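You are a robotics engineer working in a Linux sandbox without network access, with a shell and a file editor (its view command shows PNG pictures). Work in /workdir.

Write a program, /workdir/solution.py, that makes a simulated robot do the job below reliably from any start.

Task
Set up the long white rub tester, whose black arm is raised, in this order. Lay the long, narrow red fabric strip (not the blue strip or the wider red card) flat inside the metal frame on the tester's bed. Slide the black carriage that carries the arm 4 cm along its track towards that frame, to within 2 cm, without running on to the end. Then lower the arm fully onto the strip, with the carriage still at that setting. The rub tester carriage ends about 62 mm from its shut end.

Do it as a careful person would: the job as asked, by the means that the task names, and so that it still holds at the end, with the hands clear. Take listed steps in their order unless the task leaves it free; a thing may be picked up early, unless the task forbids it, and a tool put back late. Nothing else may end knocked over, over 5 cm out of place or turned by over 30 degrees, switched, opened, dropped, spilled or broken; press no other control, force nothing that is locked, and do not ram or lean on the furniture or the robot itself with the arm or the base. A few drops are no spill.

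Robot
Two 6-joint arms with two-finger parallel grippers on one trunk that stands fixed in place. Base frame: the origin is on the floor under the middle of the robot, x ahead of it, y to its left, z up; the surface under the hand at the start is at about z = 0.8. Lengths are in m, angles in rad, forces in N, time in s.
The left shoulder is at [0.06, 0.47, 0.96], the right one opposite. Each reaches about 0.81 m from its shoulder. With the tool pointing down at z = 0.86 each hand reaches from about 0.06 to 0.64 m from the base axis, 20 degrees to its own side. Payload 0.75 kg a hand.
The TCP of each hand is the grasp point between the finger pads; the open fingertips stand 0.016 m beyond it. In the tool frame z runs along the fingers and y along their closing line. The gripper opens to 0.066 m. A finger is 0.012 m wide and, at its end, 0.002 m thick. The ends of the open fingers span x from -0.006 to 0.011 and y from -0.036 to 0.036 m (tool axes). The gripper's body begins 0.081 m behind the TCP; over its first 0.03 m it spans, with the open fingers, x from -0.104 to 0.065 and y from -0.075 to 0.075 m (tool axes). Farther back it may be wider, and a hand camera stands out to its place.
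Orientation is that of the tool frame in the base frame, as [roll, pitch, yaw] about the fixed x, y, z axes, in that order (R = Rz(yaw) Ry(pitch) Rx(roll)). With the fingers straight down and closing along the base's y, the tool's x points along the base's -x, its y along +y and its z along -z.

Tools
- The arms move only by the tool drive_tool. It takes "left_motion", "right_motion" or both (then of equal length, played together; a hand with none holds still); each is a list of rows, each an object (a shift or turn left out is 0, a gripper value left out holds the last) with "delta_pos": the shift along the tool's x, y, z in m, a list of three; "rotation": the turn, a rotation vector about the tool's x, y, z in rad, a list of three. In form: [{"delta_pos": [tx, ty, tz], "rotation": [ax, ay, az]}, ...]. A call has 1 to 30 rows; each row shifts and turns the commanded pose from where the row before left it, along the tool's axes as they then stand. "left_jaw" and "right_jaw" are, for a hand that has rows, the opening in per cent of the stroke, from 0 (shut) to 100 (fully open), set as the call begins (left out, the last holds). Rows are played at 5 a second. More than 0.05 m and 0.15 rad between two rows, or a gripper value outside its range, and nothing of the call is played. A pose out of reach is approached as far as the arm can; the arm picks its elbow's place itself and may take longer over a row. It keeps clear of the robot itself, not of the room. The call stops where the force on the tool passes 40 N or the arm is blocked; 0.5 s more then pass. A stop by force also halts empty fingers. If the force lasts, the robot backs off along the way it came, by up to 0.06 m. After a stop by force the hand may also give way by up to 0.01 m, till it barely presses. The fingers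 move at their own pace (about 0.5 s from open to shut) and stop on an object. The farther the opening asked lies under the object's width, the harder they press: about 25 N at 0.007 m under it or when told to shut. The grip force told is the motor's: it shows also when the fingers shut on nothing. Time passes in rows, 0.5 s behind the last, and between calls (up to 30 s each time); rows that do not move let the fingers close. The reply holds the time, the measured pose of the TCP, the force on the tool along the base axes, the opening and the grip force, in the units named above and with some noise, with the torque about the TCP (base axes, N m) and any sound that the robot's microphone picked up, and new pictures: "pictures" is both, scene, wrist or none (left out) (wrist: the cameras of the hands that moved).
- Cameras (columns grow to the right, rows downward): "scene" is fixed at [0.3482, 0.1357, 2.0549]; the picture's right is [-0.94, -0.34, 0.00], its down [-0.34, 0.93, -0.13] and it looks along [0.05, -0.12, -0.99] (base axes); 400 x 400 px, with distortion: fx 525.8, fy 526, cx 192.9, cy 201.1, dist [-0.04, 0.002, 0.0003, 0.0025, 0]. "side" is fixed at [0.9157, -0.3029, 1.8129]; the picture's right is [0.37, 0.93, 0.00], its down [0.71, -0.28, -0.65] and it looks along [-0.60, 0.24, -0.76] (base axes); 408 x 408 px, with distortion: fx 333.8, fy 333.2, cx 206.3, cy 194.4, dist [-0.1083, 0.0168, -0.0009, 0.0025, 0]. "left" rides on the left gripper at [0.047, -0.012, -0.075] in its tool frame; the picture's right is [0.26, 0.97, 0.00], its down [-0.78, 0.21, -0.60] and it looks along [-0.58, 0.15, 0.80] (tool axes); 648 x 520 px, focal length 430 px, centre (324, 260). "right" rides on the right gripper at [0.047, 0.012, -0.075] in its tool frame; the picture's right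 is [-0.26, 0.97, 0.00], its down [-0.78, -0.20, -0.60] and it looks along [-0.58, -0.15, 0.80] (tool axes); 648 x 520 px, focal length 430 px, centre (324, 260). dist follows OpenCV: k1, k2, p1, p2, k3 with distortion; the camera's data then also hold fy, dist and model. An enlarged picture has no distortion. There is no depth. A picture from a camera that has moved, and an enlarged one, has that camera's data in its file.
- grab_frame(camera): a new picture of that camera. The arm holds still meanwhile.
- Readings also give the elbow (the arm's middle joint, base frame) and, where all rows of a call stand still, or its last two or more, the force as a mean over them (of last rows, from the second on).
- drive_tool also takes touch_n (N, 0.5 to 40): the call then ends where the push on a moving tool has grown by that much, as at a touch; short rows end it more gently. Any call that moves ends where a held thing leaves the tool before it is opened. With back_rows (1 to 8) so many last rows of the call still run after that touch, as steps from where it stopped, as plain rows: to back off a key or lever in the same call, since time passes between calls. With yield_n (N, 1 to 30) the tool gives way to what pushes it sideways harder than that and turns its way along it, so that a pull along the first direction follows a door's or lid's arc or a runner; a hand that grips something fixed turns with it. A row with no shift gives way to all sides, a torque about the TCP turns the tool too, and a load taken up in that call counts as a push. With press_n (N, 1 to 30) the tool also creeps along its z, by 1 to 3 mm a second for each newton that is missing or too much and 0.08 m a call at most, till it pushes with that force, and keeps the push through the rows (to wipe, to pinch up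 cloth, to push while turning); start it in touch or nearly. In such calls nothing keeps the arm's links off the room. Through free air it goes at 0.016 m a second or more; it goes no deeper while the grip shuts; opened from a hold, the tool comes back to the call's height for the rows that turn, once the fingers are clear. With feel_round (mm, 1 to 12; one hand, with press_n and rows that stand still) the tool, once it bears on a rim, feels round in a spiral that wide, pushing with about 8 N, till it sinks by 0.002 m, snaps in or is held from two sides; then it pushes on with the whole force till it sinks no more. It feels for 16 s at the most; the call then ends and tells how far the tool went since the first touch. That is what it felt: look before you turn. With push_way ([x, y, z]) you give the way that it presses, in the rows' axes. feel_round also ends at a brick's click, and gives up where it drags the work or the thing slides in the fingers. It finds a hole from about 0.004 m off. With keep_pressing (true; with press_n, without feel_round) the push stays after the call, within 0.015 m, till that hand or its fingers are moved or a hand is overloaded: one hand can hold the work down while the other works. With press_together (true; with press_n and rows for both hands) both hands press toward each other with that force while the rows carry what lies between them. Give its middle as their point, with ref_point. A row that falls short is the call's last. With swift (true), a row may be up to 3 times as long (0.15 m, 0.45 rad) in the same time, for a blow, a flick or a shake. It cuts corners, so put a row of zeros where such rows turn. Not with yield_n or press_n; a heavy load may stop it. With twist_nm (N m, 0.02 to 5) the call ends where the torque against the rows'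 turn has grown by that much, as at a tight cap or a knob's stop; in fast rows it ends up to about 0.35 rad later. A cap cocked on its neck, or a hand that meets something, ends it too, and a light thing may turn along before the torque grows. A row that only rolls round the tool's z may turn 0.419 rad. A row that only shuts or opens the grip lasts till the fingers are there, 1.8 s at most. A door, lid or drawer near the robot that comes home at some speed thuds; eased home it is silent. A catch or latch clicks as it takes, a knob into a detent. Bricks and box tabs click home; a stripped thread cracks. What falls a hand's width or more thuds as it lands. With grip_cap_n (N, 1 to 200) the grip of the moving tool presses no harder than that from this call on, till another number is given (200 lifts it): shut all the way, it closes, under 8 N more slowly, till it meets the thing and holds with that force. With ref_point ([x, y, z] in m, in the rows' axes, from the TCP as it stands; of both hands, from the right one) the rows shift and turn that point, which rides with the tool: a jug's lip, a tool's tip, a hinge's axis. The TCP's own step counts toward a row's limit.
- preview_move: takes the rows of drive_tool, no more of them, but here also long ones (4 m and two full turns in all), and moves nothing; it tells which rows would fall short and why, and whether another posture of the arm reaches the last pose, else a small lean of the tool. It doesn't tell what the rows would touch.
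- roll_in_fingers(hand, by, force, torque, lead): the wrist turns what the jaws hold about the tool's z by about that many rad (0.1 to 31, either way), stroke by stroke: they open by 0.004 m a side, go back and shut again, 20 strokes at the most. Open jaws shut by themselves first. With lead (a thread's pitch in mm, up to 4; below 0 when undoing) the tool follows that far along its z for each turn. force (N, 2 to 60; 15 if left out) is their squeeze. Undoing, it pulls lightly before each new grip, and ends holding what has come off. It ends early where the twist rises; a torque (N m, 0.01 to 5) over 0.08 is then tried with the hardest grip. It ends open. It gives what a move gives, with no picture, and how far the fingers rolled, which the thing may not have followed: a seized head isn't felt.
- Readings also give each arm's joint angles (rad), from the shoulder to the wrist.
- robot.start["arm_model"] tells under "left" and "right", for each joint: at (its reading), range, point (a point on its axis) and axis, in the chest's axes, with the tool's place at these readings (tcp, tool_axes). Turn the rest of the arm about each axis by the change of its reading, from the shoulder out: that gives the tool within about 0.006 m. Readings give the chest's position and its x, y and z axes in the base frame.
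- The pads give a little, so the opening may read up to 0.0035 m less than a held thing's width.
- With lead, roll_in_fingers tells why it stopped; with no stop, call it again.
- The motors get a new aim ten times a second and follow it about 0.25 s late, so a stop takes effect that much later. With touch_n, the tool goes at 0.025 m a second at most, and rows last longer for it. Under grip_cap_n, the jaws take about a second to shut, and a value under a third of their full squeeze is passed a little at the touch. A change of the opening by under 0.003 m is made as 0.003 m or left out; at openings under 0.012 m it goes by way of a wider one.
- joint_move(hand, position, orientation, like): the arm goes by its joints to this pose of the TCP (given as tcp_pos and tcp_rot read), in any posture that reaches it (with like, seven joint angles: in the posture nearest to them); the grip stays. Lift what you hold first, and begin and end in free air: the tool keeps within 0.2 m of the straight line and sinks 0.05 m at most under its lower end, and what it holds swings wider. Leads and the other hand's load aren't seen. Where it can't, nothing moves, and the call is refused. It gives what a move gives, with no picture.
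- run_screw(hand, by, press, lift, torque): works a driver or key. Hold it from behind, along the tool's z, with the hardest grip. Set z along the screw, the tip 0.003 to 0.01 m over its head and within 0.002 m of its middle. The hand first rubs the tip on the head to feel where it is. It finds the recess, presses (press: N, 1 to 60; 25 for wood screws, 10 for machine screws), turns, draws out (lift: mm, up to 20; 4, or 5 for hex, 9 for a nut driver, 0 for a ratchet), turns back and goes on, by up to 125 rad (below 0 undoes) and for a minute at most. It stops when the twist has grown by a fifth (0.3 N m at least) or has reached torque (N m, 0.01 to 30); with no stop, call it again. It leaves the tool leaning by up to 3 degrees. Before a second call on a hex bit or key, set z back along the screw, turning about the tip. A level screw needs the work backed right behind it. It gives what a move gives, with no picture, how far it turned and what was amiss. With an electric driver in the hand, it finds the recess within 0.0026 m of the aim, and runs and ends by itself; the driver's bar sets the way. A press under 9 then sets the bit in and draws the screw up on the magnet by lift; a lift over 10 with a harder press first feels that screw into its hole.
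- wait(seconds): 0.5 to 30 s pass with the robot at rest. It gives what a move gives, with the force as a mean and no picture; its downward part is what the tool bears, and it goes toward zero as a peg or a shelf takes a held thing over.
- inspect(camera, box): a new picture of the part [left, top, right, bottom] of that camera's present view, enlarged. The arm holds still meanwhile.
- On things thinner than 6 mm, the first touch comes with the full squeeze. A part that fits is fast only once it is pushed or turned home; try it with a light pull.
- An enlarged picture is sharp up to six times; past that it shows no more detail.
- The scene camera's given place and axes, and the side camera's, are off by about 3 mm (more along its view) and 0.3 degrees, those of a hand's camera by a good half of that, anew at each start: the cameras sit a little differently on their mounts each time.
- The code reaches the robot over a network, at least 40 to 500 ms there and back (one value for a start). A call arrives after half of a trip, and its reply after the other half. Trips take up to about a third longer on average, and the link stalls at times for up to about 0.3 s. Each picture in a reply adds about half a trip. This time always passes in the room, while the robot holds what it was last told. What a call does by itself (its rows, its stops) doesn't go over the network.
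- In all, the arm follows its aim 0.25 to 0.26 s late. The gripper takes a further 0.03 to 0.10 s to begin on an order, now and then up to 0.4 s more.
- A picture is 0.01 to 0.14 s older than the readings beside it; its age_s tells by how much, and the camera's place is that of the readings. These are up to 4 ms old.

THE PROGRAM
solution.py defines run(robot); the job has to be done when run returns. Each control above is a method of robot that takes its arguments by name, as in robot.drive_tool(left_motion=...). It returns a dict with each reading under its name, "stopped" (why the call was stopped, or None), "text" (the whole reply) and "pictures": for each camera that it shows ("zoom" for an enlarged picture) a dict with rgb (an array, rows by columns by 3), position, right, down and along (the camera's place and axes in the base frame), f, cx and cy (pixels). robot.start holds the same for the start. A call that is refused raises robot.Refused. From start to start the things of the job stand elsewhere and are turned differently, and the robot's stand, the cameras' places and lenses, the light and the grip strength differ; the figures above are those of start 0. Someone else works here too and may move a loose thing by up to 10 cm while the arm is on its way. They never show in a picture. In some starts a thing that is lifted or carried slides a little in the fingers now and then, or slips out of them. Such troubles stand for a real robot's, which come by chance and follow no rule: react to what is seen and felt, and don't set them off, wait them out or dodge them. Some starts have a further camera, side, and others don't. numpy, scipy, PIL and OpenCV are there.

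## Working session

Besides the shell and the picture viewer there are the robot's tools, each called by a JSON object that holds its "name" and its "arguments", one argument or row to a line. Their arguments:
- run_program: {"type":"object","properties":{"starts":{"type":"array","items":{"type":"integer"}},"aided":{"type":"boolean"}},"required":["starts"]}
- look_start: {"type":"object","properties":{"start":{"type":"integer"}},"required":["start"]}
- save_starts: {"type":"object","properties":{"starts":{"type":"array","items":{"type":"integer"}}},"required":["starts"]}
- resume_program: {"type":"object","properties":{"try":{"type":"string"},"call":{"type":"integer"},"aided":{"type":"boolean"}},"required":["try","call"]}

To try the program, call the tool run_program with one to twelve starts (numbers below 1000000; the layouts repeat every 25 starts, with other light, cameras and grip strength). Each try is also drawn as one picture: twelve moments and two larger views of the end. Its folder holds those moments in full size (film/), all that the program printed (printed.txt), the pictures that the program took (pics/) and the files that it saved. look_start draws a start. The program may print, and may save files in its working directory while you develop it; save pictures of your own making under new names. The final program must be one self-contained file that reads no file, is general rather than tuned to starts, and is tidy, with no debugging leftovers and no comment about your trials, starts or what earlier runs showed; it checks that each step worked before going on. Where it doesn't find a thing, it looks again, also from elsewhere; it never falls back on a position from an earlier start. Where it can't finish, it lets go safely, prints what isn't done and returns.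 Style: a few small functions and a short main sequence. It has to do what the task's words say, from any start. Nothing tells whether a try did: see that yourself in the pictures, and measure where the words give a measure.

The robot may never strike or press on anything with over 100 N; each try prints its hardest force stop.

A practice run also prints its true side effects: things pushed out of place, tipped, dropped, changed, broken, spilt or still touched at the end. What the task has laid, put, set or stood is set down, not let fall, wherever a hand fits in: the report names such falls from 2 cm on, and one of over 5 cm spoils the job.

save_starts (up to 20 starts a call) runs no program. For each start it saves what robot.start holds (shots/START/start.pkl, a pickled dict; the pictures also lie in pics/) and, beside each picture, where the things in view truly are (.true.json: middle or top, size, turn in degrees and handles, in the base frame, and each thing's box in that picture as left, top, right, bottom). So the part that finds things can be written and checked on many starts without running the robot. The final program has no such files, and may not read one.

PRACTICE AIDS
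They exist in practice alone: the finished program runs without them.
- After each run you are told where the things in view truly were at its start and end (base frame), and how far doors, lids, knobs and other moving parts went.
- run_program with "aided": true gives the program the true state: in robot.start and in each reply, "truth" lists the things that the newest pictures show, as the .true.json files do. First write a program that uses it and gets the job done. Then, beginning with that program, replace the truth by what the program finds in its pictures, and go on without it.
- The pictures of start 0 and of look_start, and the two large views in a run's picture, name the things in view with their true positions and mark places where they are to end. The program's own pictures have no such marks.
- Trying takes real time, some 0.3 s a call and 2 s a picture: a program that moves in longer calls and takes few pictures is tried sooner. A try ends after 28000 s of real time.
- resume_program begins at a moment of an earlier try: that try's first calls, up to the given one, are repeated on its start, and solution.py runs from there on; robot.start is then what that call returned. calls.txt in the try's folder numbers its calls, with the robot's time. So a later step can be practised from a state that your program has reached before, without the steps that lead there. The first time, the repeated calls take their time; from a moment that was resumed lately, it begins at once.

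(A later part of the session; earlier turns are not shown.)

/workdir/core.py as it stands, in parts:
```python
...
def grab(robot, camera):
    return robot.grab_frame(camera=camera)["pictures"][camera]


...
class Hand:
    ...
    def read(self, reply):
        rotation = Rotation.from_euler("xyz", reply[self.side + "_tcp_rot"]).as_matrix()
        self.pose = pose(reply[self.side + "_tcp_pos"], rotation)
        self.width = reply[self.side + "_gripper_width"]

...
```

```bash
cd /workdir && grep -n "def lay_down" -A22 core_v2.py | tail -12; python3 - <<'E'
import pickle
L=[l for l in pickle.load(open('runs/023_start23/log.pkl','rb')) if l[0] not in('note','fit')]
for i in (173,174,175): print(L[i][1],L[i][2]['text'][:700]); print()
E
cat > solution.py <<'E'
import numpy as np
from scipy.spatial.transform import Rotation
def run(robot):
    R=Rotation.from_euler('xyz',robot.start['right_tcp_rot']).as_matrix()
    def go(dz,n,jaw=None):
        k={} if jaw is None else {'right_jaw':jaw}
        r=robot.drive_tool(right_motion=[{'delta_pos':(R.T@[0,0,dz/n]).tolist()}]*n+[{'delta_pos':[0,0,0]}]*2,**k)
        print(r['t'],r['right_tcp_pos'],r['right_gripper_width'],r['right_finger_force'],r['right_wrist_force'])
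    go(0,1,100)
    go(0.045,9)
    go(0.1,5)
E
```

```text
451-        held = held_strip(hand, held)
452-    hand.settle(hand_at(-0.002))
453-    hand.grip(STRIP[1] + 0.005)
454-    if hand.width > STRIP[1] + 0.004:  # otherwise the fingertips stand inside the rim
455-        hand.grip(STROKE)
456-    hand.shift(UP * 0.045, 0.005)
457-    hand.grip(STROKE)
458-
459-
460-def lay_strip(robot, hand, tester):
461-    """Returns the frame's pose in the hand's readings."""
462-    frame, trouble = None, "it does not lie inside the frame"
{} t: 261.6
left_tcp_pos: [0.3002, 0.4704, 1.1584]
left_tcp_rot: [-3.14, -0.009, -3.138]
left_wrist_force: [-0.3, 0.5, 0.1]
left_mean force: [0.06, -0.2, 0.06]
left_ft_torque: [-0.01, 0.0, 0.01]
left_gripper_width: 0.066
left_finger_force: 0.1
left_joint angles: [-0.003, -0.335, 0.0, 1.583, 0.003, 1.904, 0.0]
left_elbow: [0.0179, 0.4702, 1.2629]
right_tcp_pos: [0.5496, -0.1392, 0.8798]
right_tcp_rot: [3.115, 0.466, -1.602]
right_wrist_force: [9.2, 4.2, 5.8]
right_mean force: [7.59, 3.24, 5.41]
right_ft_torque: [-0.07, 0.39, 0.15]
right_gripper_width: 0.0489
right_finger_force: 33.3
right_joint angles: [0.456, 0.796, 0.0, 1.007, 0.461, 1.173, -1.236]
right_elbow: [0.29, -0.357, 1.127]
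right join

{'right_jaw': np.float64(83.33333333333333)} t: 268.0
left_tcp_pos: [0.3002, 0.4704, 1.1584]
left_tcp_rot: [-3.14, -0.009, -3.138]
left_wrist_force: [0.1, 0.3, 0.4]
left_mean force: [-0.06, -0.08, -0.13]
left_ft_torque: [0.0, 0.03, 0.02]
left_gripper_width: 0.066
left_finger_force: 0.1
left_joint angles: [-0.003, -0.335, 0.0, 1.583, 0.002, 1.904, 0.0]
left_elbow: [0.0179, 0.4702, 1.2629]
right_tcp_pos: [0.5496, -0.1392, 0.8798]
right_tcp_rot: [3.115, 0.468, -1.604]
right_wrist_force: [5.9, 2.4, 1.9]
right_mean force: [7.21, 3.04, 2.18]
right_ft_torque: [-0.13, 0.57, 0.29]
right_gripper_width: 0.0499
right_finger_force: 0.1
right_joint angles: [0.456, 0.796, 0.0, 1.009, 0.461, 1.171, -1.237]
right_elbow: [0.2901, -0.358, 1.128]
right jo

{} t: 271.1
left_tcp_pos: [0.3002, 0.4704, 1.1584]
left_tcp_rot: [-3.14, -0.009, -3.138]
left_wrist_force: [0.4, -0.4, 0.1]
left_mean force: [0.07, -0.04, 0.12]
left_ft_torque: [0.03, -0.03, 0.01]
left_gripper_width: 0.066
left_finger_force: 0.1
left_joint angles: [-0.003, -0.335, 0.0, 1.583, 0.002, 1.904, 0.0]
left_elbow: [0.0179, 0.4702, 1.2629]
right_tcp_pos: [0.5466, -0.1386, 0.8986]
right_tcp_rot: [3.072, 0.448, -1.623]
right_wrist_force: [-5.8, -2.2, -7.7]
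right_mean force: [-6.33, -3.14, -7.73]
right_ft_torque: [0.19, -0.3, -0.15]
right_gripper_width: 0.0551
right_finger_force: 0.1
right_joint angles: [0.457, 0.801, 0.0, 0.929, 0.443, 1.276, -1.178]
right_elbow: [0.2901, -0.356, 1.1258]
```

{"name": "resume_program", "arguments": {
  "try": "023_start23",
  "call": 174
}}

```text
start 23: the program ran to its end; ended at 273 s after 3 calls; force stops 0; side effects: strip was dropped, not set down; picture: runs/029_start23/film.png
truly, at the start (base frame, m): rub specimen middle [0.39, -0.063, 0.803], turned -132.0 degrees; rub tester bed top [0.55, -0.135, 0.862], turned -90.0 degrees; rub tester carriage middle [0.558, 0.271, 0.878], slid to 0.0216 (shut 0.0, open 0.102); rub tester arm middle [0.55, 0.132, 1.066], turned to 49.2 degrees (shut -1.0, open 50.0)
truly, at the end (base frame, m): rub specimen middle [0.55, -0.135, 0.865], turned -90.0 degrees; rub tester bed top [0.55, -0.135, 0.862], turned -90.0 degrees; rub tester carriage middle [0.558, 0.271, 0.878], slid to 0.0216 (shut 0.0, open 0.102); rub tester arm middle [0.55, 0.132, 1.066], turned to 49.2 degrees (shut -1.0, open 50.0); rub tester crank middle [0.643, 0.064, 1.008], turned to 55.1 degrees (shut 0.0, open 360.0); shoulder pad middle [0.69, -0.127, 0.806]; rub tester middle [0.578, 0.057, 0.895], turned -90.0 degrees; brass eyelet middle [0.65, -0.28, 0.802], turned 90.0 degrees; brass eyelet middle [0.68, -0.325, 0.802], turned 90.0 degrees; shoulder pad middle [0.69, 0.063, 0.806]; rub tester counter zero button middle [0.503, 0.139, 0.843], slid to -0.0 (shut 0.0, open 0.003); needle detector sense dial middle [0.859, -0.062, 0.872], turned to 0.0 degrees (shut 0.0, open 60.0); eyelet press ram middle [0.87, -0.37, 0.937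], slid to -0.0 (shut 0.0, open 0.042); rub specimen middle [0.37, 0.165, 0.803], turned 90.0 degrees; leather tab middle [0.64, -0.48, 0.802], turned -90.0 degrees; leather tab middle [0.71, -0.48, 0.802], turned -90.0 degrees
truly, parts that move: rub tester carriage slides from 0 (shut) to 102 (open) mm: 21.6 at the start, 21.6 to 21.6 on the way, 21.6 at the end; rub tester arm turns from -1 (shut) to 50 (open) degrees: 49.2 at the start, 49.2 to 49.2 on the way, 49.2 at the end; rub tester crank turns from 0 (shut) to 360 (open) degrees: 55.1 at the start, 55.1 to 55.1 on the way, 55.1 at the end; rub tester counter zero button slides from 0 (shut) to 3 (open) mm: -0 at the start, -0 to -0 on the way, -0 at the end; needle detector sense dial turns from 0 (shut) to 60 (open) degrees: 0 at the start, 0 to 0 on the way, 0 at the end; eyelet press ram slides from 0 (shut) to 42 (open) mm: -0 at the start, -0 to -0 on the way, -0 at the end
268.0 [0.5498, -0.1393, 0.8798] 0.0499 0.1 [5.8, 2.9, 1.4]
270.9 [0.5448, -0.1383, 0.8972] 0.066 0.0 [-4.4, -1.7, -7.9]
272.9 [0.5487, -0.1397, 1.0224] 0.066 0.0 [-29.1, -13.4, -11.2]
```

```bash
cd /workdir && python3 - <<'E'
s=open('solution.py').read()
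s=s.replace("    go(0,1,100)\n","    go(0.03,6)\n    go(0,1,100)\n")
open('solution.py','w').write(s)
E
```

```text
(no output)
```

{"name": "resume_program", "arguments": {
  "try": "023_start23",
  "call": 174
}}

```text
start 23: the program ran to its end; ended at 270 s after 4 calls; force stops 0; side effects: strip was dropped, not set down; picture: runs/030_start23/film.png
truly, at the start (base frame, m): rub specimen middle [0.39, -0.063, 0.803], turned -132.0 degrees; rub tester bed top [0.55, -0.135, 0.862], turned -90.0 degrees; rub tester carriage middle [0.558, 0.271, 0.878], slid to 0.0216 (shut 0.0, open 0.102); rub tester arm middle [0.55, 0.132, 1.066], turned to 49.2 degrees (shut -1.0, open 50.0)
truly, at the end (base frame, m): rub specimen middle [0.547, -0.137, 0.865], turned -90.0 degrees; rub tester bed top [0.55, -0.135, 0.862], turned -90.0 degrees; rub tester carriage middle [0.558, 0.271, 0.878], slid to 0.0216 (shut 0.0, open 0.102); rub tester arm middle [0.55, 0.132, 1.066], turned to 49.2 degrees (shut -1.0, open 50.0); rub tester crank middle [0.643, 0.064, 1.008], turned to 55.1 degrees (shut 0.0, open 360.0); shoulder pad middle [0.69, -0.127, 0.806]; rub tester middle [0.577, 0.057, 0.895], turned -90.0 degrees; brass eyelet middle [0.65, -0.28, 0.802], turned 90.0 degrees; brass eyelet middle [0.68, -0.325, 0.802], turned 90.0 degrees; shoulder pad middle [0.69, 0.063, 0.806]; rub tester counter zero button middle [0.503, 0.139, 0.843], slid to -0.0 (shut 0.0, open 0.003); needle detector sense dial middle [0.859, -0.062, 0.872], turned to 0.0 degrees (shut 0.0, open 60.0); eyelet press ram middle [0.87, -0.37, 0.937], slid to -0.0 (shut 0.0, open 0.042); rub specimen middle [0.37, 0.165, 0.803], turned 90.0 degrees; leather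 tab middle [0.64, -0.48, 0.802], turned -90.0 degrees; leather tab middle [0.71, -0.48, 0.802], turned -90.0 degrees
truly, parts that move: rub tester carriage slides from 0 (shut) to 102 (open) mm: 21.6 at the start, 21.6 to 21.6 on the way, 21.6 at the end; rub tester arm turns from -1 (shut) to 50 (open) degrees: 49.2 at the start, 49.2 to 49.2 on the way, 49.2 at the end; rub tester crank turns from 0 (shut) to 360 (open) degrees: 55.1 at the start, 55.1 to 55.1 on the way, 55.1 at the end; rub tester counter zero button slides from 0 (shut) to 3 (open) mm: -0 at the start, -0 to -0 on the way, -0 at the end; needle detector sense dial turns from 0 (shut) to 60 (open) degrees: 0 at the start, 0 to 0 on the way, 0 at the end; eyelet press ram slides from 0 (shut) to 42 (open) mm: -0 at the start, -0 to -0 on the way, -0 at the end
263.8 [0.547, -0.1415, 0.8899] 0.0489 33.2 [-11.1, -5.9, -6.4]
265.7 [0.5465, -0.1418, 0.8896] 0.066 0.0 [-8.4, -3.7, -0.8]
268.6 [0.5481, -0.1408, 0.9273] 0.066 0.0 [-3.3, -1.5, -9.1]
270.2 [0.5501, -0.1404, 1.0393] 0.066 0.1 [-10.0, -4.9, -2.4]
```

```bash
cd /workdir && grep -n " park " runs/023_start23/notes.txt | cut -c1-60 | head -4; cat > resume_shim.py <<'E'

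def slide_carriage(*a): pass
def lower_arm(*a): pass
_run0 = run
def run(robot):
    robot.start["pictures"] = {"scene": grab(robot, "scene")}
    _run0(robot)
E
cat core.py resume_shim.py devtail.py > solution.py
```

```text
12:13 r park 413 t 19.8 [ 301. -470. 1158.] miss [ 1.4  2.3 
33:35 r park 413 t 52.0 [ 301. -470. 1158.] miss [-0.1 -0.1 
55:58 r park 413 t 89.6 [ 301. -470. 1158.] miss [ 0.3 -0.9 
76:80 r park 413 t 122.0 [ 301. -470. 1158.] miss [ 1.7  3.3
```

{"name": "resume_program", "arguments": {
  "try": "023_start23",
  "call": 35
}}

```text
start 23: the program ran to its end; ended at 158 s after 69 calls; force stops 0; side effects: none; picture: runs/031_start23/film.png
truly, at the start (base frame, m): rub specimen middle [0.39, -0.063, 0.803], turned -132.0 degrees; rub tester bed top [0.55, -0.135, 0.862], turned -90.0 degrees; rub tester carriage middle [0.558, 0.271, 0.878], slid to 0.0216 (shut 0.0, open 0.102); rub tester arm middle [0.55, 0.132, 1.066], turned to 49.2 degrees (shut -1.0, open 50.0)
truly, at the end (base frame, m): rub specimen middle [0.55, -0.134, 0.865], turned -90.0 degrees; rub tester bed top [0.55, -0.135, 0.862], turned -90.0 degrees; rub tester carriage middle [0.558, 0.271, 0.878], slid to 0.0216 (shut 0.0, open 0.102); rub tester arm middle [0.55, 0.132, 1.066], turned to 49.2 degrees (shut -1.0, open 50.0)
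truly, parts that move: rub tester carriage slides from 0 (shut) to 102 (open) mm: 21.6 at the start, 21.6 to 21.6 on the way, 21.6 at the end; rub tester arm turns from -1 (shut) to 50 (open) degrees: 49.2 at the start, 49.2 to 49.2 on the way, 49.2 at the end; eyelet press ram slides from 0 (shut) to 42 (open) mm: -0 at the start, -0 to -0 on the way, -0 at the end; rub tester crank turns from 0 (shut) to 360 (open) degrees: 55.1 at the start, 55.1 to 55.1 on the way, 55.1 at the end; needle detector sense dial turns from 0 (shut) to 60 (open) degrees: 0 at the start, 0 to 0 on the way, 0 at the end; inspection bench second door turns from 0 (shut) to 100 (open) degrees: 0 at the start, 0 to 0 on the way, 0 at the end; rub tester counter zero button slides from 0 (shut) to 3 (open) mm: -0 at the start, -0 to -0 on the way, -0 at the end
Beginning lay_strip again: the strip had to be drawn clear of the tester
Not done: keep the carriage at its setting. The carriage stands at 22 mm.
```

{"name": "resume_program", "arguments": {
  "try": "022_start29",
  "call": 34
}}

```text
start 29: the program ran to its end; ended at 192 s after 93 calls; force stops 0; side effects: none; picture: runs/032_start29/film.png
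truly, at the start (base frame, m): rub specimen middle [0.402, -0.171, 0.803], turned 65.0 degrees; rub tester bed top [0.55, -0.135, 0.862], turned -90.0 degrees; rub tester carriage middle [0.558, 0.271, 0.878], slid to 0.0216 (shut 0.0, open 0.102); rub tester arm middle [0.55, 0.132, 1.066], turned to 49.2 degrees (shut -1.0, open 50.0)
truly, at the end (base frame, m): rub specimen middle [0.55, -0.135, 0.865], turned 90.0 degrees; rub tester bed top [0.55, -0.135, 0.862], turned -90.0 degrees; rub tester carriage middle [0.558, 0.271, 0.878], slid to 0.0216 (shut 0.0, open 0.102); rub tester arm middle [0.55, 0.132, 1.066], turned to 49.2 degrees (shut -1.0, open 50.0)
truly, parts that move: rub tester carriage slides from 0 (shut) to 102 (open) mm: 21.6 at the start, 21.6 to 21.6 on the way, 21.6 at the end; rub tester arm turns from -1 (shut) to 50 (open) degrees: 49.2 at the start, 49.2 to 49.2 on the way, 49.2 at the end; eyelet press ram slides from 0 (shut) to 42 (open) mm: -0 at the start, -0 to -0 on the way, -0 at the end; rub tester crank turns from 0 (shut) to 360 (open) degrees: 55.1 at the start, 55.1 to 55.1 on the way, 55.1 at the end; needle detector sense dial turns from 0 (shut) to 60 (open) degrees: 0 at the start, 0 to 0 on the way, 0 at the end; rub tester counter zero button slides from 0 (shut) to 3 (open) mm: -0 at the start, -0 to -0 on the way, -0 at the end
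Beginning lay_strip again: the strip had to be drawn clear of the tester
Beginning lay_strip again: stopped in row 4 (right hand): the held thing left the tool; the commanded pose is now the measured one
Not done: keep the carriage at its setting. The carriage stands at 21 mm.
```

```bash
cd /workdir && cp core.py core_v4.py && cat core.py devtail.py > solution.py
```

```text
(no output)
```

{"name": "run_program", "arguments": {
  "starts": [37,38,39,40,41,42,43,44,45,46,47,48]
}}

```text
start 37: the program ran to its end; ended at 194 s after 100 calls; force stops 0; side effects: none; picture: runs/033_start37/film.png
truly, at the start (base frame, m): rub specimen middle [0.414, 0.06, 0.803], turned 47.0 degrees; rub tester bed top [0.55, -0.085, 0.862], turned -90.0 degrees; rub tester carriage middle [0.558, 0.321, 0.878], slid to 0.0216 (shut 0.0, open 0.102); rub tester arm middle [0.55, 0.182, 1.066], turned to 49.2 degrees (shut -1.0, open 50.0); rub specimen middle [0.37, 0.358, 0.803], turned 90.0 degrees
truly, at the end (base frame, m): rub specimen middle [0.55, -0.085, 0.865], turned 90.0 degrees; rub tester bed top [0.55, -0.085, 0.862], turned -90.0 degrees; rub tester carriage middle [0.558, 0.278, 0.878], slid to 0.0644 (shut 0.0, open 0.102); rub tester arm middle [0.55, 0.065, 0.904], turned to -0.1 degrees (shut -1.0, open 50.0); rub specimen middle [0.37, 0.358, 0.803], turned 90.0 degrees
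truly, parts that move: rub tester carriage slides from 0 (shut) to 102 (open) mm: 21.6 at the start, 21.6 to 64.5 on the way, 64.4 at the end; rub tester arm turns from -1 (shut) to 50 (open) degrees: 49.2 at the start, -0.1 to 49.7 on the way, -0.1 at the end; eyelet press ram slides from 0 (shut) to 42 (open) mm: -0 at the start, -0 to -0 on the way, -0 at the end; rub tester crank turns from 0 (shut) to 360 (open) degrees: 55.1 at the start, 55.1 to 106.4 on the way, 106.4 at the end; needle detector sense dial turns from 0 (shut) to 60 (open) degrees: 0 at the start, 0 to 0 on the way, 0 at the end; rub tester counter zero button slides from 0 (shut) to 3 (open) mm: -0 at the start, -0 to -0 on the way, -0 at the end; inspection bench second door turns from 0 (shut) to 100 (open) degrees: 0 at the start, 0 to 0 on the way, 0 at the end; colour meter read button slides from 0 (shut) to 3 (open) mm: -0 at the start, -0 to -0 on the way, -0 at the end
Done. The carriage stands at 64 mm.

start 38: the program ran to its end; ended at 172 s after 99 calls; force stops 0; side effects: none; picture: runs/033_start38/film.png
truly, at the start (base frame, m): rub specimen middle [0.381, -0.231, 0.803], turned -13.0 degrees; rub tester bed top [0.55, -0.135, 0.862], turned -90.0 degrees; rub tester carriage middle [0.558, 0.271, 0.878], slid to 0.0216 (shut 0.0, open 0.102); rub tester arm middle [0.55, 0.132, 1.066], turned to 49.2 degrees (shut -1.0, open 50.0)
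truly, at the end (base frame, m): rub specimen middle [0.55, -0.135, 0.865], turned 90.0 degrees; rub tester bed top [0.55, -0.135, 0.862], turned -90.0 degrees; rub tester carriage middle [0.558, 0.226, 0.878], slid to 0.066 (shut 0.0, open 0.102); rub tester arm middle [0.55, 0.013, 0.904], turned to -0.1 degrees (shut -1.0, open 50.0)
truly, parts that move: rub tester carriage slides from 0 (shut) to 102 (open) mm: 21.6 at the start, 21.6 to 69.6 on the way, 66 at the end; rub tester arm turns from -1 (shut) to 50 (open) degrees: 49.2 at the start, -0.1 to 49.2 on the way, -0.1 at the end; eyelet press ram slides from 0 (shut) to 42 (open) mm: -0 at the start, -0 to -0 on the way, -0 at the end; rub tester crank turns from 0 (shut) to 360 (open) degrees: 55.1 at the start, 55.1 to 112.4 on the way, 108.3 at the end; needle detector sense dial turns from 0 (shut) to 60 (open) degrees: 0 at the start, 0 to 0 on the way, 0 at the end; rub tester counter zero button slides from 0 (shut) to 3 (open) mm: -0 at the start, -0 to -0 on the way, -0 at the end; colour meter read button slides from 0 (shut) to 3 (open) mm: -0 at the start, -0 to -0 on the way, -0 at the end; colour meter power switch turns from -7 (shut) to 7 (open) degrees: -7 at the start, -7 to -7 on the way, -7 at the end
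Done. The carriage stands at 66 mm.

start 39: the program ran to its end; ended at 180 s after 101 calls; force stops 0; side effects: none; picture: runs/033_start39/film.png
truly, at the start (base frame, m): rub specimen middle [0.414, -0.12, 0.803], turned 47.0 degrees; rub tester bed top [0.55, -0.135, 0.862], turned -90.0 degrees; rub tester carriage middle [0.558, 0.271, 0.878], slid to 0.0216 (shut 0.0, open 0.102); rub tester arm middle [0.55, 0.132, 1.066], turned to 49.2 degrees (shut -1.0, open 50.0); rub specimen middle [0.37, 0.236, 0.803], turned 90.0 degrees
truly, at the end (base frame, m): rub specimen middle [0.549, -0.133, 0.865], turned 90.0 degrees; rub tester bed top [0.55, -0.135, 0.862], turned -90.0 degrees; rub tester carriage middle [0.558, 0.227, 0.878], slid to 0.0656 (shut 0.0, open 0.102); rub tester arm middle [0.55, 0.013, 0.904], turned to -0.1 degrees (shut -1.0, open 50.0); rub specimen middle [0.37, 0.236, 0.803], turned 90.0 degrees
truly, parts that move: rub tester carriage slides from 0 (shut) to 102 (open) mm: 21.6 at the start, 21.6 to 67.5 on the way, 65.6 at the end; rub tester arm turns from -1 (shut) to 50 (open) degrees: 49.2 at the start, -0.1 to 49.7 on the way, -0.1 at the end; eyelet press ram slides from 0 (shut) to 42 (open) mm: -0 at the start, -0 to -0 on the way, -0 at the end; rub tester crank turns from 0 (shut) to 360 (open) degrees: 55.1 at the start, 55.1 to 111.1 on the way, 107.8 at the end; needle detector sense dial turns from 0 (shut) to 60 (open) degrees: 0 at the start, 0 to 0 on the way, 0 at the end; rub tester counter zero button slides from 0 (shut) to 3 (open) mm: -0 at the start, -0 to -0 on the way, -0 at the end; needle detector power switch turns from -7 (shut) to 7 (open) degrees: -7 at the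 start, -7 to -7 on the way, -7 at the end; colour meter power switch turns from -7 (shut) to 7 (open) degrees: -7 at the start, -7 to -7 on the way, -7 at the end
Done. The carriage stands at 64 mm.

start 40: the program ran to its end; ended at 160 s after 100 calls; force stops 0; side effects: none; picture: runs/033_start40/film.png
truly, at the start (base frame, m): rub specimen middle [0.401, -0.143, 0.803], turned 60.0 degrees; rub tester bed top [0.55, -0.135, 0.862], turned -90.0 degrees; rub tester carriage middle [0.558, 0.271, 0.878], slid to 0.0216 (shut 0.0, open 0.102); rub tester arm middle [0.55, 0.132, 1.066], turned to 49.2 degrees (shut -1.0, open 50.0)
truly, at the end (base frame, m): rub specimen middle [0.551, -0.135, 0.865], turned 90.0 degrees; rub tester bed top [0.55, -0.135, 0.862], turned -90.0 degrees; rub tester carriage middle [0.558, 0.227, 0.878], slid to 0.0654 (shut 0.0, open 0.102); rub tester arm middle [0.55, 0.014, 0.904], turned to -0.1 degrees (shut -1.0, open 50.0)
truly, parts that move: rub tester carriage slides from 0 (shut) to 102 (open) mm: 21.6 at the start, 21.6 to 65.5 on the way, 65.4 at the end; rub tester arm turns from -1 (shut) to 50 (open) degrees: 49.2 at the start, -0.1 to 49.2 on the way, -0.1 at the end; eyelet press ram slides from 0 (shut) to 42 (open) mm: -0 at the start, -0 to -0 on the way, -0 at the end; rub tester crank turns from 0 (shut) to 360 (open) degrees: 55.1 at the start, 55.1 to 107.6 on the way, 107.6 at the end; needle detector sense dial turns from 0 (shut) to 60 (open) degrees: 0 at the start, 0 to 0 on the way, 0 at the end; rub tester counter zero button slides from 0 (shut) to 3 (open) mm: -0 at the start, -0 to -0 on the way, -0 at the end; colour meter read button slides from 0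 (shut) to 3 (open) mm: -0 at the start, -0 to -0 on the way, -0 at the end; colour meter power switch turns from -7 (shut) to 7 (open) degrees: -7 at the start, -7 to -7 on the way, -7 at the end
Done. The carriage stands at 66 mm.

start 41: the program ran to its end; ended at 159 s after 91 calls; force stops 0; side effects: none; picture: runs/033_start41/film.png
truly, at the start (base frame, m): rub specimen middle [0.401, -0.249, 0.803], turned -104.0 degrees; rub tester bed top [0.55, -0.135, 0.862], turned -90.0 degrees; rub tester carriage middle [0.558, 0.271, 0.878], slid to 0.0216 (shut 0.0, open 0.102); rub tester arm middle [0.55, 0.132, 1.066], turned to 49.2 degrees (shut -1.0, open 50.0)
truly, at the end (base frame, m): rub specimen middle [0.55, -0.135, 0.865], turned -90.0 degrees; rub tester bed top [0.55, -0.135, 0.862], turned -90.0 degrees; rub tester carriage middle [0.558, 0.23, 0.878], slid to 0.0627 (shut 0.0, open 0.102); rub tester arm middle [0.55, 0.016, 0.904], turned to -0.1 degrees (shut -1.0, open 50.0)
truly, parts that move: rub tester carriage slides from 0 (shut) to 102 (open) mm: 21.6 at the start, 21.6 to 63.1 on the way, 62.7 at the end; rub tester arm turns from -1 (shut) to 50 (open) degrees: 49.2 at the start, -0.1 to 49.2 on the way, -0.1 at the end; eyelet press ram slides from 0 (shut) to 42 (open) mm: -0 at the start, -0 to -0 on the way, -0 at the end; rub tester crank turns from 0 (shut) to 360 (open) degrees: 55.1 at the start, 55.1 to 104.8 on the way, 104.4 at the end; needle detector sense dial turns from 0 (shut) to 60 (open) degrees: 0 at the start, 0 to 0 on the way, 0 at the end; rub tester counter zero button slides from 0 (shut) to 3 (open) mm: -0 at the start, -0 to -0 on the way, -0 at the end; needle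 detector power switch turns from -7 (shut) to 7 (open) degrees: -7 at the start, -7 to -7 on the way, -7 at the end; plating gauge power switch turns from -7 (shut) to 7 (open) degrees: -7 at the start, -7 to -7 on the way, -7 at the end
Done. The carriage stands at 62 mm.

start 42: the program ran to its end; ended at 196 s after 102 calls; force stops 0; side effects: none; picture: runs/033_start42/film.png
truly, at the start (base frame, m): rub specimen middle [0.36, -0.093, 0.803], turned -124.0 degrees; rub tester bed top [0.55, -0.135, 0.862], turned -90.0 degrees; rub tester carriage middle [0.558, 0.271, 0.878], slid to 0.0216 (shut 0.0, open 0.102); rub tester arm middle [0.55, 0.132, 1.066], turned to 49.2 degrees (shut -1.0, open 50.0)
truly, at the end (base frame, m): rub specimen middle [0.55, -0.134, 0.865], turned -90.0 degrees; rub tester bed top [0.55, -0.135, 0.862], turned -90.0 degrees; rub tester carriage middle [0.558, 0.23, 0.878], slid to 0.0629 (shut 0.0, open 0.102); rub tester arm middle [0.55, 0.016, 0.904], turned to -0.1 degrees (shut -1.0, open 50.0)
truly, parts that move: rub tester carriage slides from 0 (shut) to 102 (open) mm: 21.6 at the start, 21.6 to 64.2 on the way, 62.9 at the end; rub tester arm turns from -1 (shut) to 50 (open) degrees: 49.2 at the start, -0.1 to 49.2 on the way, -0.1 at the end; eyelet press ram slides from 0 (shut) to 42 (open) mm: -0 at the start, -0 to -0 on the way, -0 at the end; rub tester crank turns from 0 (shut) to 360 (open) degrees: 55.1 at the start, 55.1 to 105.8 on the way, 104.6 at the end; needle detector sense dial turns from 0 (shut) to 60 (open) degrees: 0 at the start, 0 to 0 on the way, 0 at the end; rub tester counter zero button slides from 0 (shut) to 3 (open) mm: -0 at the start,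 -0 to -0 on the way, -0 at the end; colour meter read button slides from 0 (shut) to 3 (open) mm: -0 at the start, -0 to -0 on the way, -0 at the end; colour meter power switch turns from -7 (shut) to 7 (open) degrees: -7 at the start, -7 to -7 on the way, -7 at the end
Done. The carriage stands at 63 mm.

start 43: the program ran to its end; ended at 187 s after 101 calls; force stops 0; side effects: none; picture: runs/033_start43/film.png
truly, at the start (base frame, m): rub specimen middle [0.365, -0.026, 0.803], turned 92.0 degrees; rub tester bed top [0.55, -0.135, 0.862], turned -90.0 degrees; rub tester carriage middle [0.558, 0.271, 0.878], slid to 0.0216 (shut 0.0, open 0.102); rub tester arm middle [0.55, 0.132, 1.066], turned to 49.2 degrees (shut -1.0, open 50.0)
truly, at the end (base frame, m): rub specimen middle [0.55, -0.135, 0.865], turned 90.0 degrees; rub tester bed top [0.55, -0.135, 0.862], turned -90.0 degrees; rub tester carriage middle [0.558, 0.228, 0.878], slid to 0.0643 (shut 0.0, open 0.102); rub tester arm middle [0.55, 0.015, 0.904], turned to -0.1 degrees (shut -1.0, open 50.0)
truly, parts that move: rub tester carriage slides from 0 (shut) to 102 (open) mm: 21.6 at the start, 21.6 to 67.2 on the way, 64.3 at the end; rub tester arm turns from -1 (shut) to 50 (open) degrees: 49.2 at the start, -0.1 to 49.2 on the way, -0.1 at the end; eyelet press ram slides from 0 (shut) to 42 (open) mm: -0 at the start, -0 to -0 on the way, -0 at the end; rub tester crank turns from 0 (shut) to 360 (open) degrees: 55.1 at the start, 55.1 to 109.5 on the way, 106.2 at the end; needle detector sense dial turns from 0 (shut) to 60 (open) degrees: 0 at the start, 0 to 0 on the way, 0 at the end; rub tester counter zero button slides from 0 (shut) to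 3 (open) mm: -0 at the start, -0 to -0 on the way, -0 at the end; colour meter read button slides from 0 (shut) to 3 (open) mm: -0 at the start, -0 to -0 on the way, -0 at the end; colour meter power switch turns from -7 (shut) to 7 (open) degrees: -7 at the start, -7 to -7 on the way, -7 at the end
Done. The carriage stands at 63 mm.

start 44: the program ran to its end; ended at 342 s after 232 calls; force stops 0; side effects: none; picture: runs/033_start44/film.png
truly, at the start (base frame, m): rub specimen middle [0.378, -0.187, 0.803], turned 172.0 degrees; rub tester bed top [0.55, -0.135, 0.862], turned -90.0 degrees; rub tester carriage middle [0.558, 0.271, 0.878], slid to 0.0216 (shut 0.0, open 0.102); rub tester arm middle [0.55, 0.132, 1.066], turned to 49.2 degrees (shut -1.0, open 50.0)
truly, at the end (base frame, m): rub specimen middle [0.55, -0.135, 0.865], turned -90.0 degrees; rub tester bed top [0.55, -0.135, 0.862], turned -90.0 degrees; rub tester carriage middle [0.558, 0.229, 0.878], slid to 0.0633 (shut 0.0, open 0.102); rub tester arm middle [0.55, 0.016, 0.904], turned to -0.1 degrees (shut -1.0, open 50.0)
truly, parts that move: rub tester carriage slides from 0 (shut) to 102 (open) mm: 21.6 at the start, 21.6 to 69.7 on the way, 63.3 at the end; rub tester arm turns from -1 (shut) to 50 (open) degrees: 49.2 at the start, -0.1 to 49.2 on the way, -0.1 at the end; eyelet press ram slides from 0 (shut) to 42 (open) mm: -0 at the start, -0 to -0 on the way, -0 at the end; rub tester crank turns from 0 (shut) to 360 (open) degrees: 55.1 at the start, 55.1 to 112.5 on the way, 105.1 at the end; needle detector sense dial turns from 0 (shut) to 60 (open) degrees: 0 at the start, 0 to 0 on the way, 0 at the end; rub tester counter zero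 button slides from 0 (shut) to 3 (open) mm: -0 at the start, -0 to -0 on the way, -0 at the end; needle detector power switch turns from -7 (shut) to 7 (open) degrees: -7 at the start, -7 to -7 on the way, -7 at the end; plating gauge power switch turns from -7 (shut) to 7 (open) degrees: -7 at the start, -7 to -7 on the way, -7 at the end
Beginning lay_strip again: stopped in row 18 (right hand): the held thing left the tool; the commanded pose is now the measured one
Beginning lay_strip again: the strip may be resting on the frame's rim
Beginning lay_strip again: the strip may be resting on the frame's rim
Beginning lay_strip again: the strip may be resting on the frame's rim
Done. The carriage stands at 63 mm.

start 45: the program ran to its end; ended at 210 s after 116 calls; force stops 1, the hardest at 40 N; side effects: none; picture: runs/033_start45/film.png
truly, at the start (base frame, m): rub specimen middle [0.367, -0.223, 0.803], turned -90.0 degrees; rub tester bed top [0.55, -0.135, 0.862], turned -90.0 degrees; rub tester carriage middle [0.558, 0.271, 0.878], slid to 0.0216 (shut 0.0, open 0.102); rub tester arm middle [0.55, 0.132, 1.066], turned to 49.2 degrees (shut -1.0, open 50.0)
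truly, at the end (base frame, m): rub specimen middle [0.551, -0.134, 0.865], turned -90.0 degrees; rub tester bed top [0.55, -0.135, 0.862], turned -90.0 degrees; rub tester carriage middle [0.558, 0.229, 0.878], slid to 0.0635 (shut 0.0, open 0.102); rub tester arm middle [0.55, 0.016, 0.904], turned to -0.1 degrees (shut -1.0, open 50.0)
truly, parts that move: rub tester carriage slides from 0 (shut) to 102 (open) mm: 21.6 at the start, 21.6 to 67.3 on the way, 63.5 at the end; rub tester arm turns from -1 (shut) to 50 (open) degrees: 49.2 at the start, -0.1 to 49.2 on the way, -0.1 at the end; eyelet press ram slides from 0 (shut) to 42 (open) mm: -0 at the start, -0 to -0 on the way, -0 at the end; rub tester crank turns from 0 (shut) to 360 (open) degrees: 55.1 at the start, 55.1 to 110.6 on the way, 105.3 at the end; needle detector sense dial turns from 0 (shut) to 60 (open) degrees: 0 at the start, 0 to 0 on the way, 0 at the end; rub tester counter zero button slides from 0 (shut) to 3 (open) mm: -0 at the start, -0 to -0 on the way, -0 at the end; colour meter read button slides from 0 (shut) to 3 (open) mm: -0 at the start, -0 to -0 on the way, -0 at the end; colour meter power switch turns from -7 (shut) to 7 (open) degrees: -7 at the start, -7 to -7 on the way, -7 at the end
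Beginning lay_strip again: stopped in row 1 (right hand): the force on the tool passed its limit at 40 N (the readings are from after the stop); the commanded pose is now the measured one
Done. The carriage stands at 63 mm.

start 46: the program ran to its end; ended at 304 s after 208 calls; force stops 0; side effects: none; picture: runs/033_start46/film.png
truly, at the start (base frame, m): rub specimen middle [0.409, -0.234, 0.803], turned 90.0 degrees; rub tester bed top [0.55, -0.135, 0.862], turned -90.0 degrees; rub tester carriage middle [0.558, 0.271, 0.878], slid to 0.0216 (shut 0.0, open 0.102); rub tester arm middle [0.55, 0.132, 1.066], turned to 49.2 degrees (shut -1.0, open 50.0)
truly, at the end (base frame, m): rub specimen middle [0.551, -0.135, 0.865], turned 90.0 degrees; rub tester bed top [0.55, -0.135, 0.862], turned -90.0 degrees; rub tester carriage middle [0.558, 0.228, 0.878], slid to 0.0642 (shut 0.0, open 0.102); rub tester arm middle [0.55, 0.015, 0.904], turned to -0.1 degrees (shut -1.0, open 50.0)
truly, parts that move: rub tester carriage slides from 0 (shut) to 102 (open) mm: 21.6 at the start, 21.6 to 68.6 on the way, 64.2 at the end; rub tester arm turns from -1 (shut) to 50 (open) degrees: 49.2 at the start, -0.1 to 49.2 on the way, -0.1 at the end; eyelet press ram slides from 0 (shut) to 42 (open) mm: -0 at the start, -0 to -0 on the way, -0 at the end; rub tester crank turns from 0 (shut) to 360 (open) degrees: 55.1 at the start, 55.1 to 111 on the way, 106.2 at the end; needle detector sense dial turns from 0 (shut) to 60 (open) degrees: 0 at the start, 0 to 0 on the way, 0 at the end; rub tester counter zero button slides from 0 (shut) to 3 (open) mm: -0 at the start, -0 to -0 on the way, -0 at the end; colour meter read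 button slides from 0 (shut) to 3 (open) mm: -0 at the start, -0 to -0 on the way, -0 at the end; colour meter power switch turns from -7 (shut) to 7 (open) degrees: -7 at the start, -7 to -7 on the way, -7 at the end
Beginning lay_strip again: the strip may be resting on the frame's rim
Beginning lay_strip again: stopped in row 3 (right hand): the held thing left the tool; the commanded pose is now the measured one
Beginning lay_strip again: the strip may be resting on the frame's rim
Done. The carriage stands at 63 mm.

start 47: the program ran to its end; ended at 189 s after 121 calls; force stops 0; side effects: none; picture: runs/033_start47/film.png
truly, at the start (base frame, m): rub specimen middle [0.405, -0.109, 0.803], turned -50.0 degrees; rub tester bed top [0.55, -0.135, 0.862], turned -90.0 degrees; rub tester carriage middle [0.558, 0.271, 0.878], slid to 0.0216 (shut 0.0, open 0.102); rub tester arm middle [0.55, 0.132, 1.066], turned to 49.2 degrees (shut -1.0, open 50.0)
truly, at the end (base frame, m): rub specimen middle [0.551, -0.135, 0.865], turned -90.0 degrees; rub tester bed top [0.55, -0.135, 0.862], turned -90.0 degrees; rub tester carriage middle [0.558, 0.231, 0.878], slid to 0.0618 (shut 0.0, open 0.102); rub tester arm middle [0.55, 0.017, 0.904], turned to -0.1 degrees (shut -1.0, open 50.0)
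truly, parts that move: rub tester carriage slides from 0 (shut) to 102 (open) mm: 21.6 at the start, 21.6 to 63.5 on the way, 61.8 at the end; rub tester arm turns from -1 (shut) to 50 (open) degrees: 49.2 at the start, -0.1 to 49.2 on the way, -0.1 at the end; eyelet press ram slides from 0 (shut) to 42 (open) mm: -0 at the start, -0 to -0 on the way, -0 at the end; rub tester crank turns from 0 (shut) to 360 (open) degrees: 55.1 at the start, 55.1 to 105 on the way, 103.6 at the end; needle detector sense dial turns from 0 (shut) to 60 (open) degrees: 0 at the start, 0 to 0 on the way, 0 at the end; rub tester counter zero button slides from 0 (shut) to 3 (open) mm: -0 at the start, -0 to -0 on the way, -0 at the end; colour meter read button slides from 0 (shut) to 3 (open) mm: -0 at the start, -0 to -0 on the way, -0 at the end; colour meter power switch turns from -7 (shut) to 7 (open) degrees: -7 at the start, -7 to -7 on the way, -7 at the end
Beginning lay_strip again: stopped in row 8 (right hand): the held thing left the tool; the commanded pose is now the measured one
Beginning lay_strip again: the hand's camera does not find it where it was
Done. The carriage stands at 61 mm.

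start 48: the program ran to its end; ended at 336 s after 227 calls; force stops 0; side effects: none; picture: runs/033_start48/film.png
truly, at the start (base frame, m): rub specimen middle [0.39, -0.063, 0.803], turned -132.0 degrees; rub tester bed top [0.55, -0.135, 0.862], turned -90.0 degrees; rub tester carriage middle [0.558, 0.271, 0.878], slid to 0.0216 (shut 0.0, open 0.102); rub tester arm middle [0.55, 0.132, 1.066], turned to 49.2 degrees (shut -1.0, open 50.0)
truly, at the end (base frame, m): rub specimen middle [0.551, -0.136, 0.865], turned -90.0 degrees; rub tester bed top [0.55, -0.135, 0.862], turned -90.0 degrees; rub tester carriage middle [0.558, 0.229, 0.878], slid to 0.0639 (shut 0.0, open 0.102); rub tester arm middle [0.55, 0.015, 0.904], turned to -0.1 degrees (shut -1.0, open 50.0)
truly, parts that move: rub tester carriage slides from 0 (shut) to 102 (open) mm: 21.6 at the start, 21.6 to 64.1 on the way, 63.9 at the end; rub tester arm turns from -1 (shut) to 50 (open) degrees: 49.2 at the start, -0.1 to 49.6 on the way, -0.1 at the end; eyelet press ram slides from 0 (shut) to 42 (open) mm: -0 at the start, -0 to -0 on the way, -0 at the end; rub tester crank turns from 0 (shut) to 360 (open) degrees: 55.1 at the start, 55.1 to 105.8 on the way, 105.8 at the end; needle detector sense dial turns from 0 (shut) to 60 (open) degrees: 0 at the start, 0 to 0 on the way, 0 at the end; rub tester counter zero button slides from 0 (shut) to 3 (open) mm: -0 at the start, -0 to -0 on the way, -0 at the end; inspection bench second door turns from 0 (shut) to 100 (open) degrees: 0 at the start, 0 to 0 on the way, 0 at the end; colour meter power switch turns from -7 (shut) to 7 (open) degrees: -7 at the start, -7 to -7 on the way, -7 at the end
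Beginning lay_strip again: the strip may be resting on the frame's rim
Beginning lay_strip again: the strip is not in the fingers
Beginning lay_strip again: stopped in row 4 (right hand): the held thing left the tool; the commanded pose is now the measured one
Beginning lay_strip again: the strip may be resting on the frame's rim
Beginning lay_strip again: stopped in row 4 (right hand): the held thing left the tool; the commanded pose is now the measured one
Done. The carriage stands at 64 mm.
```

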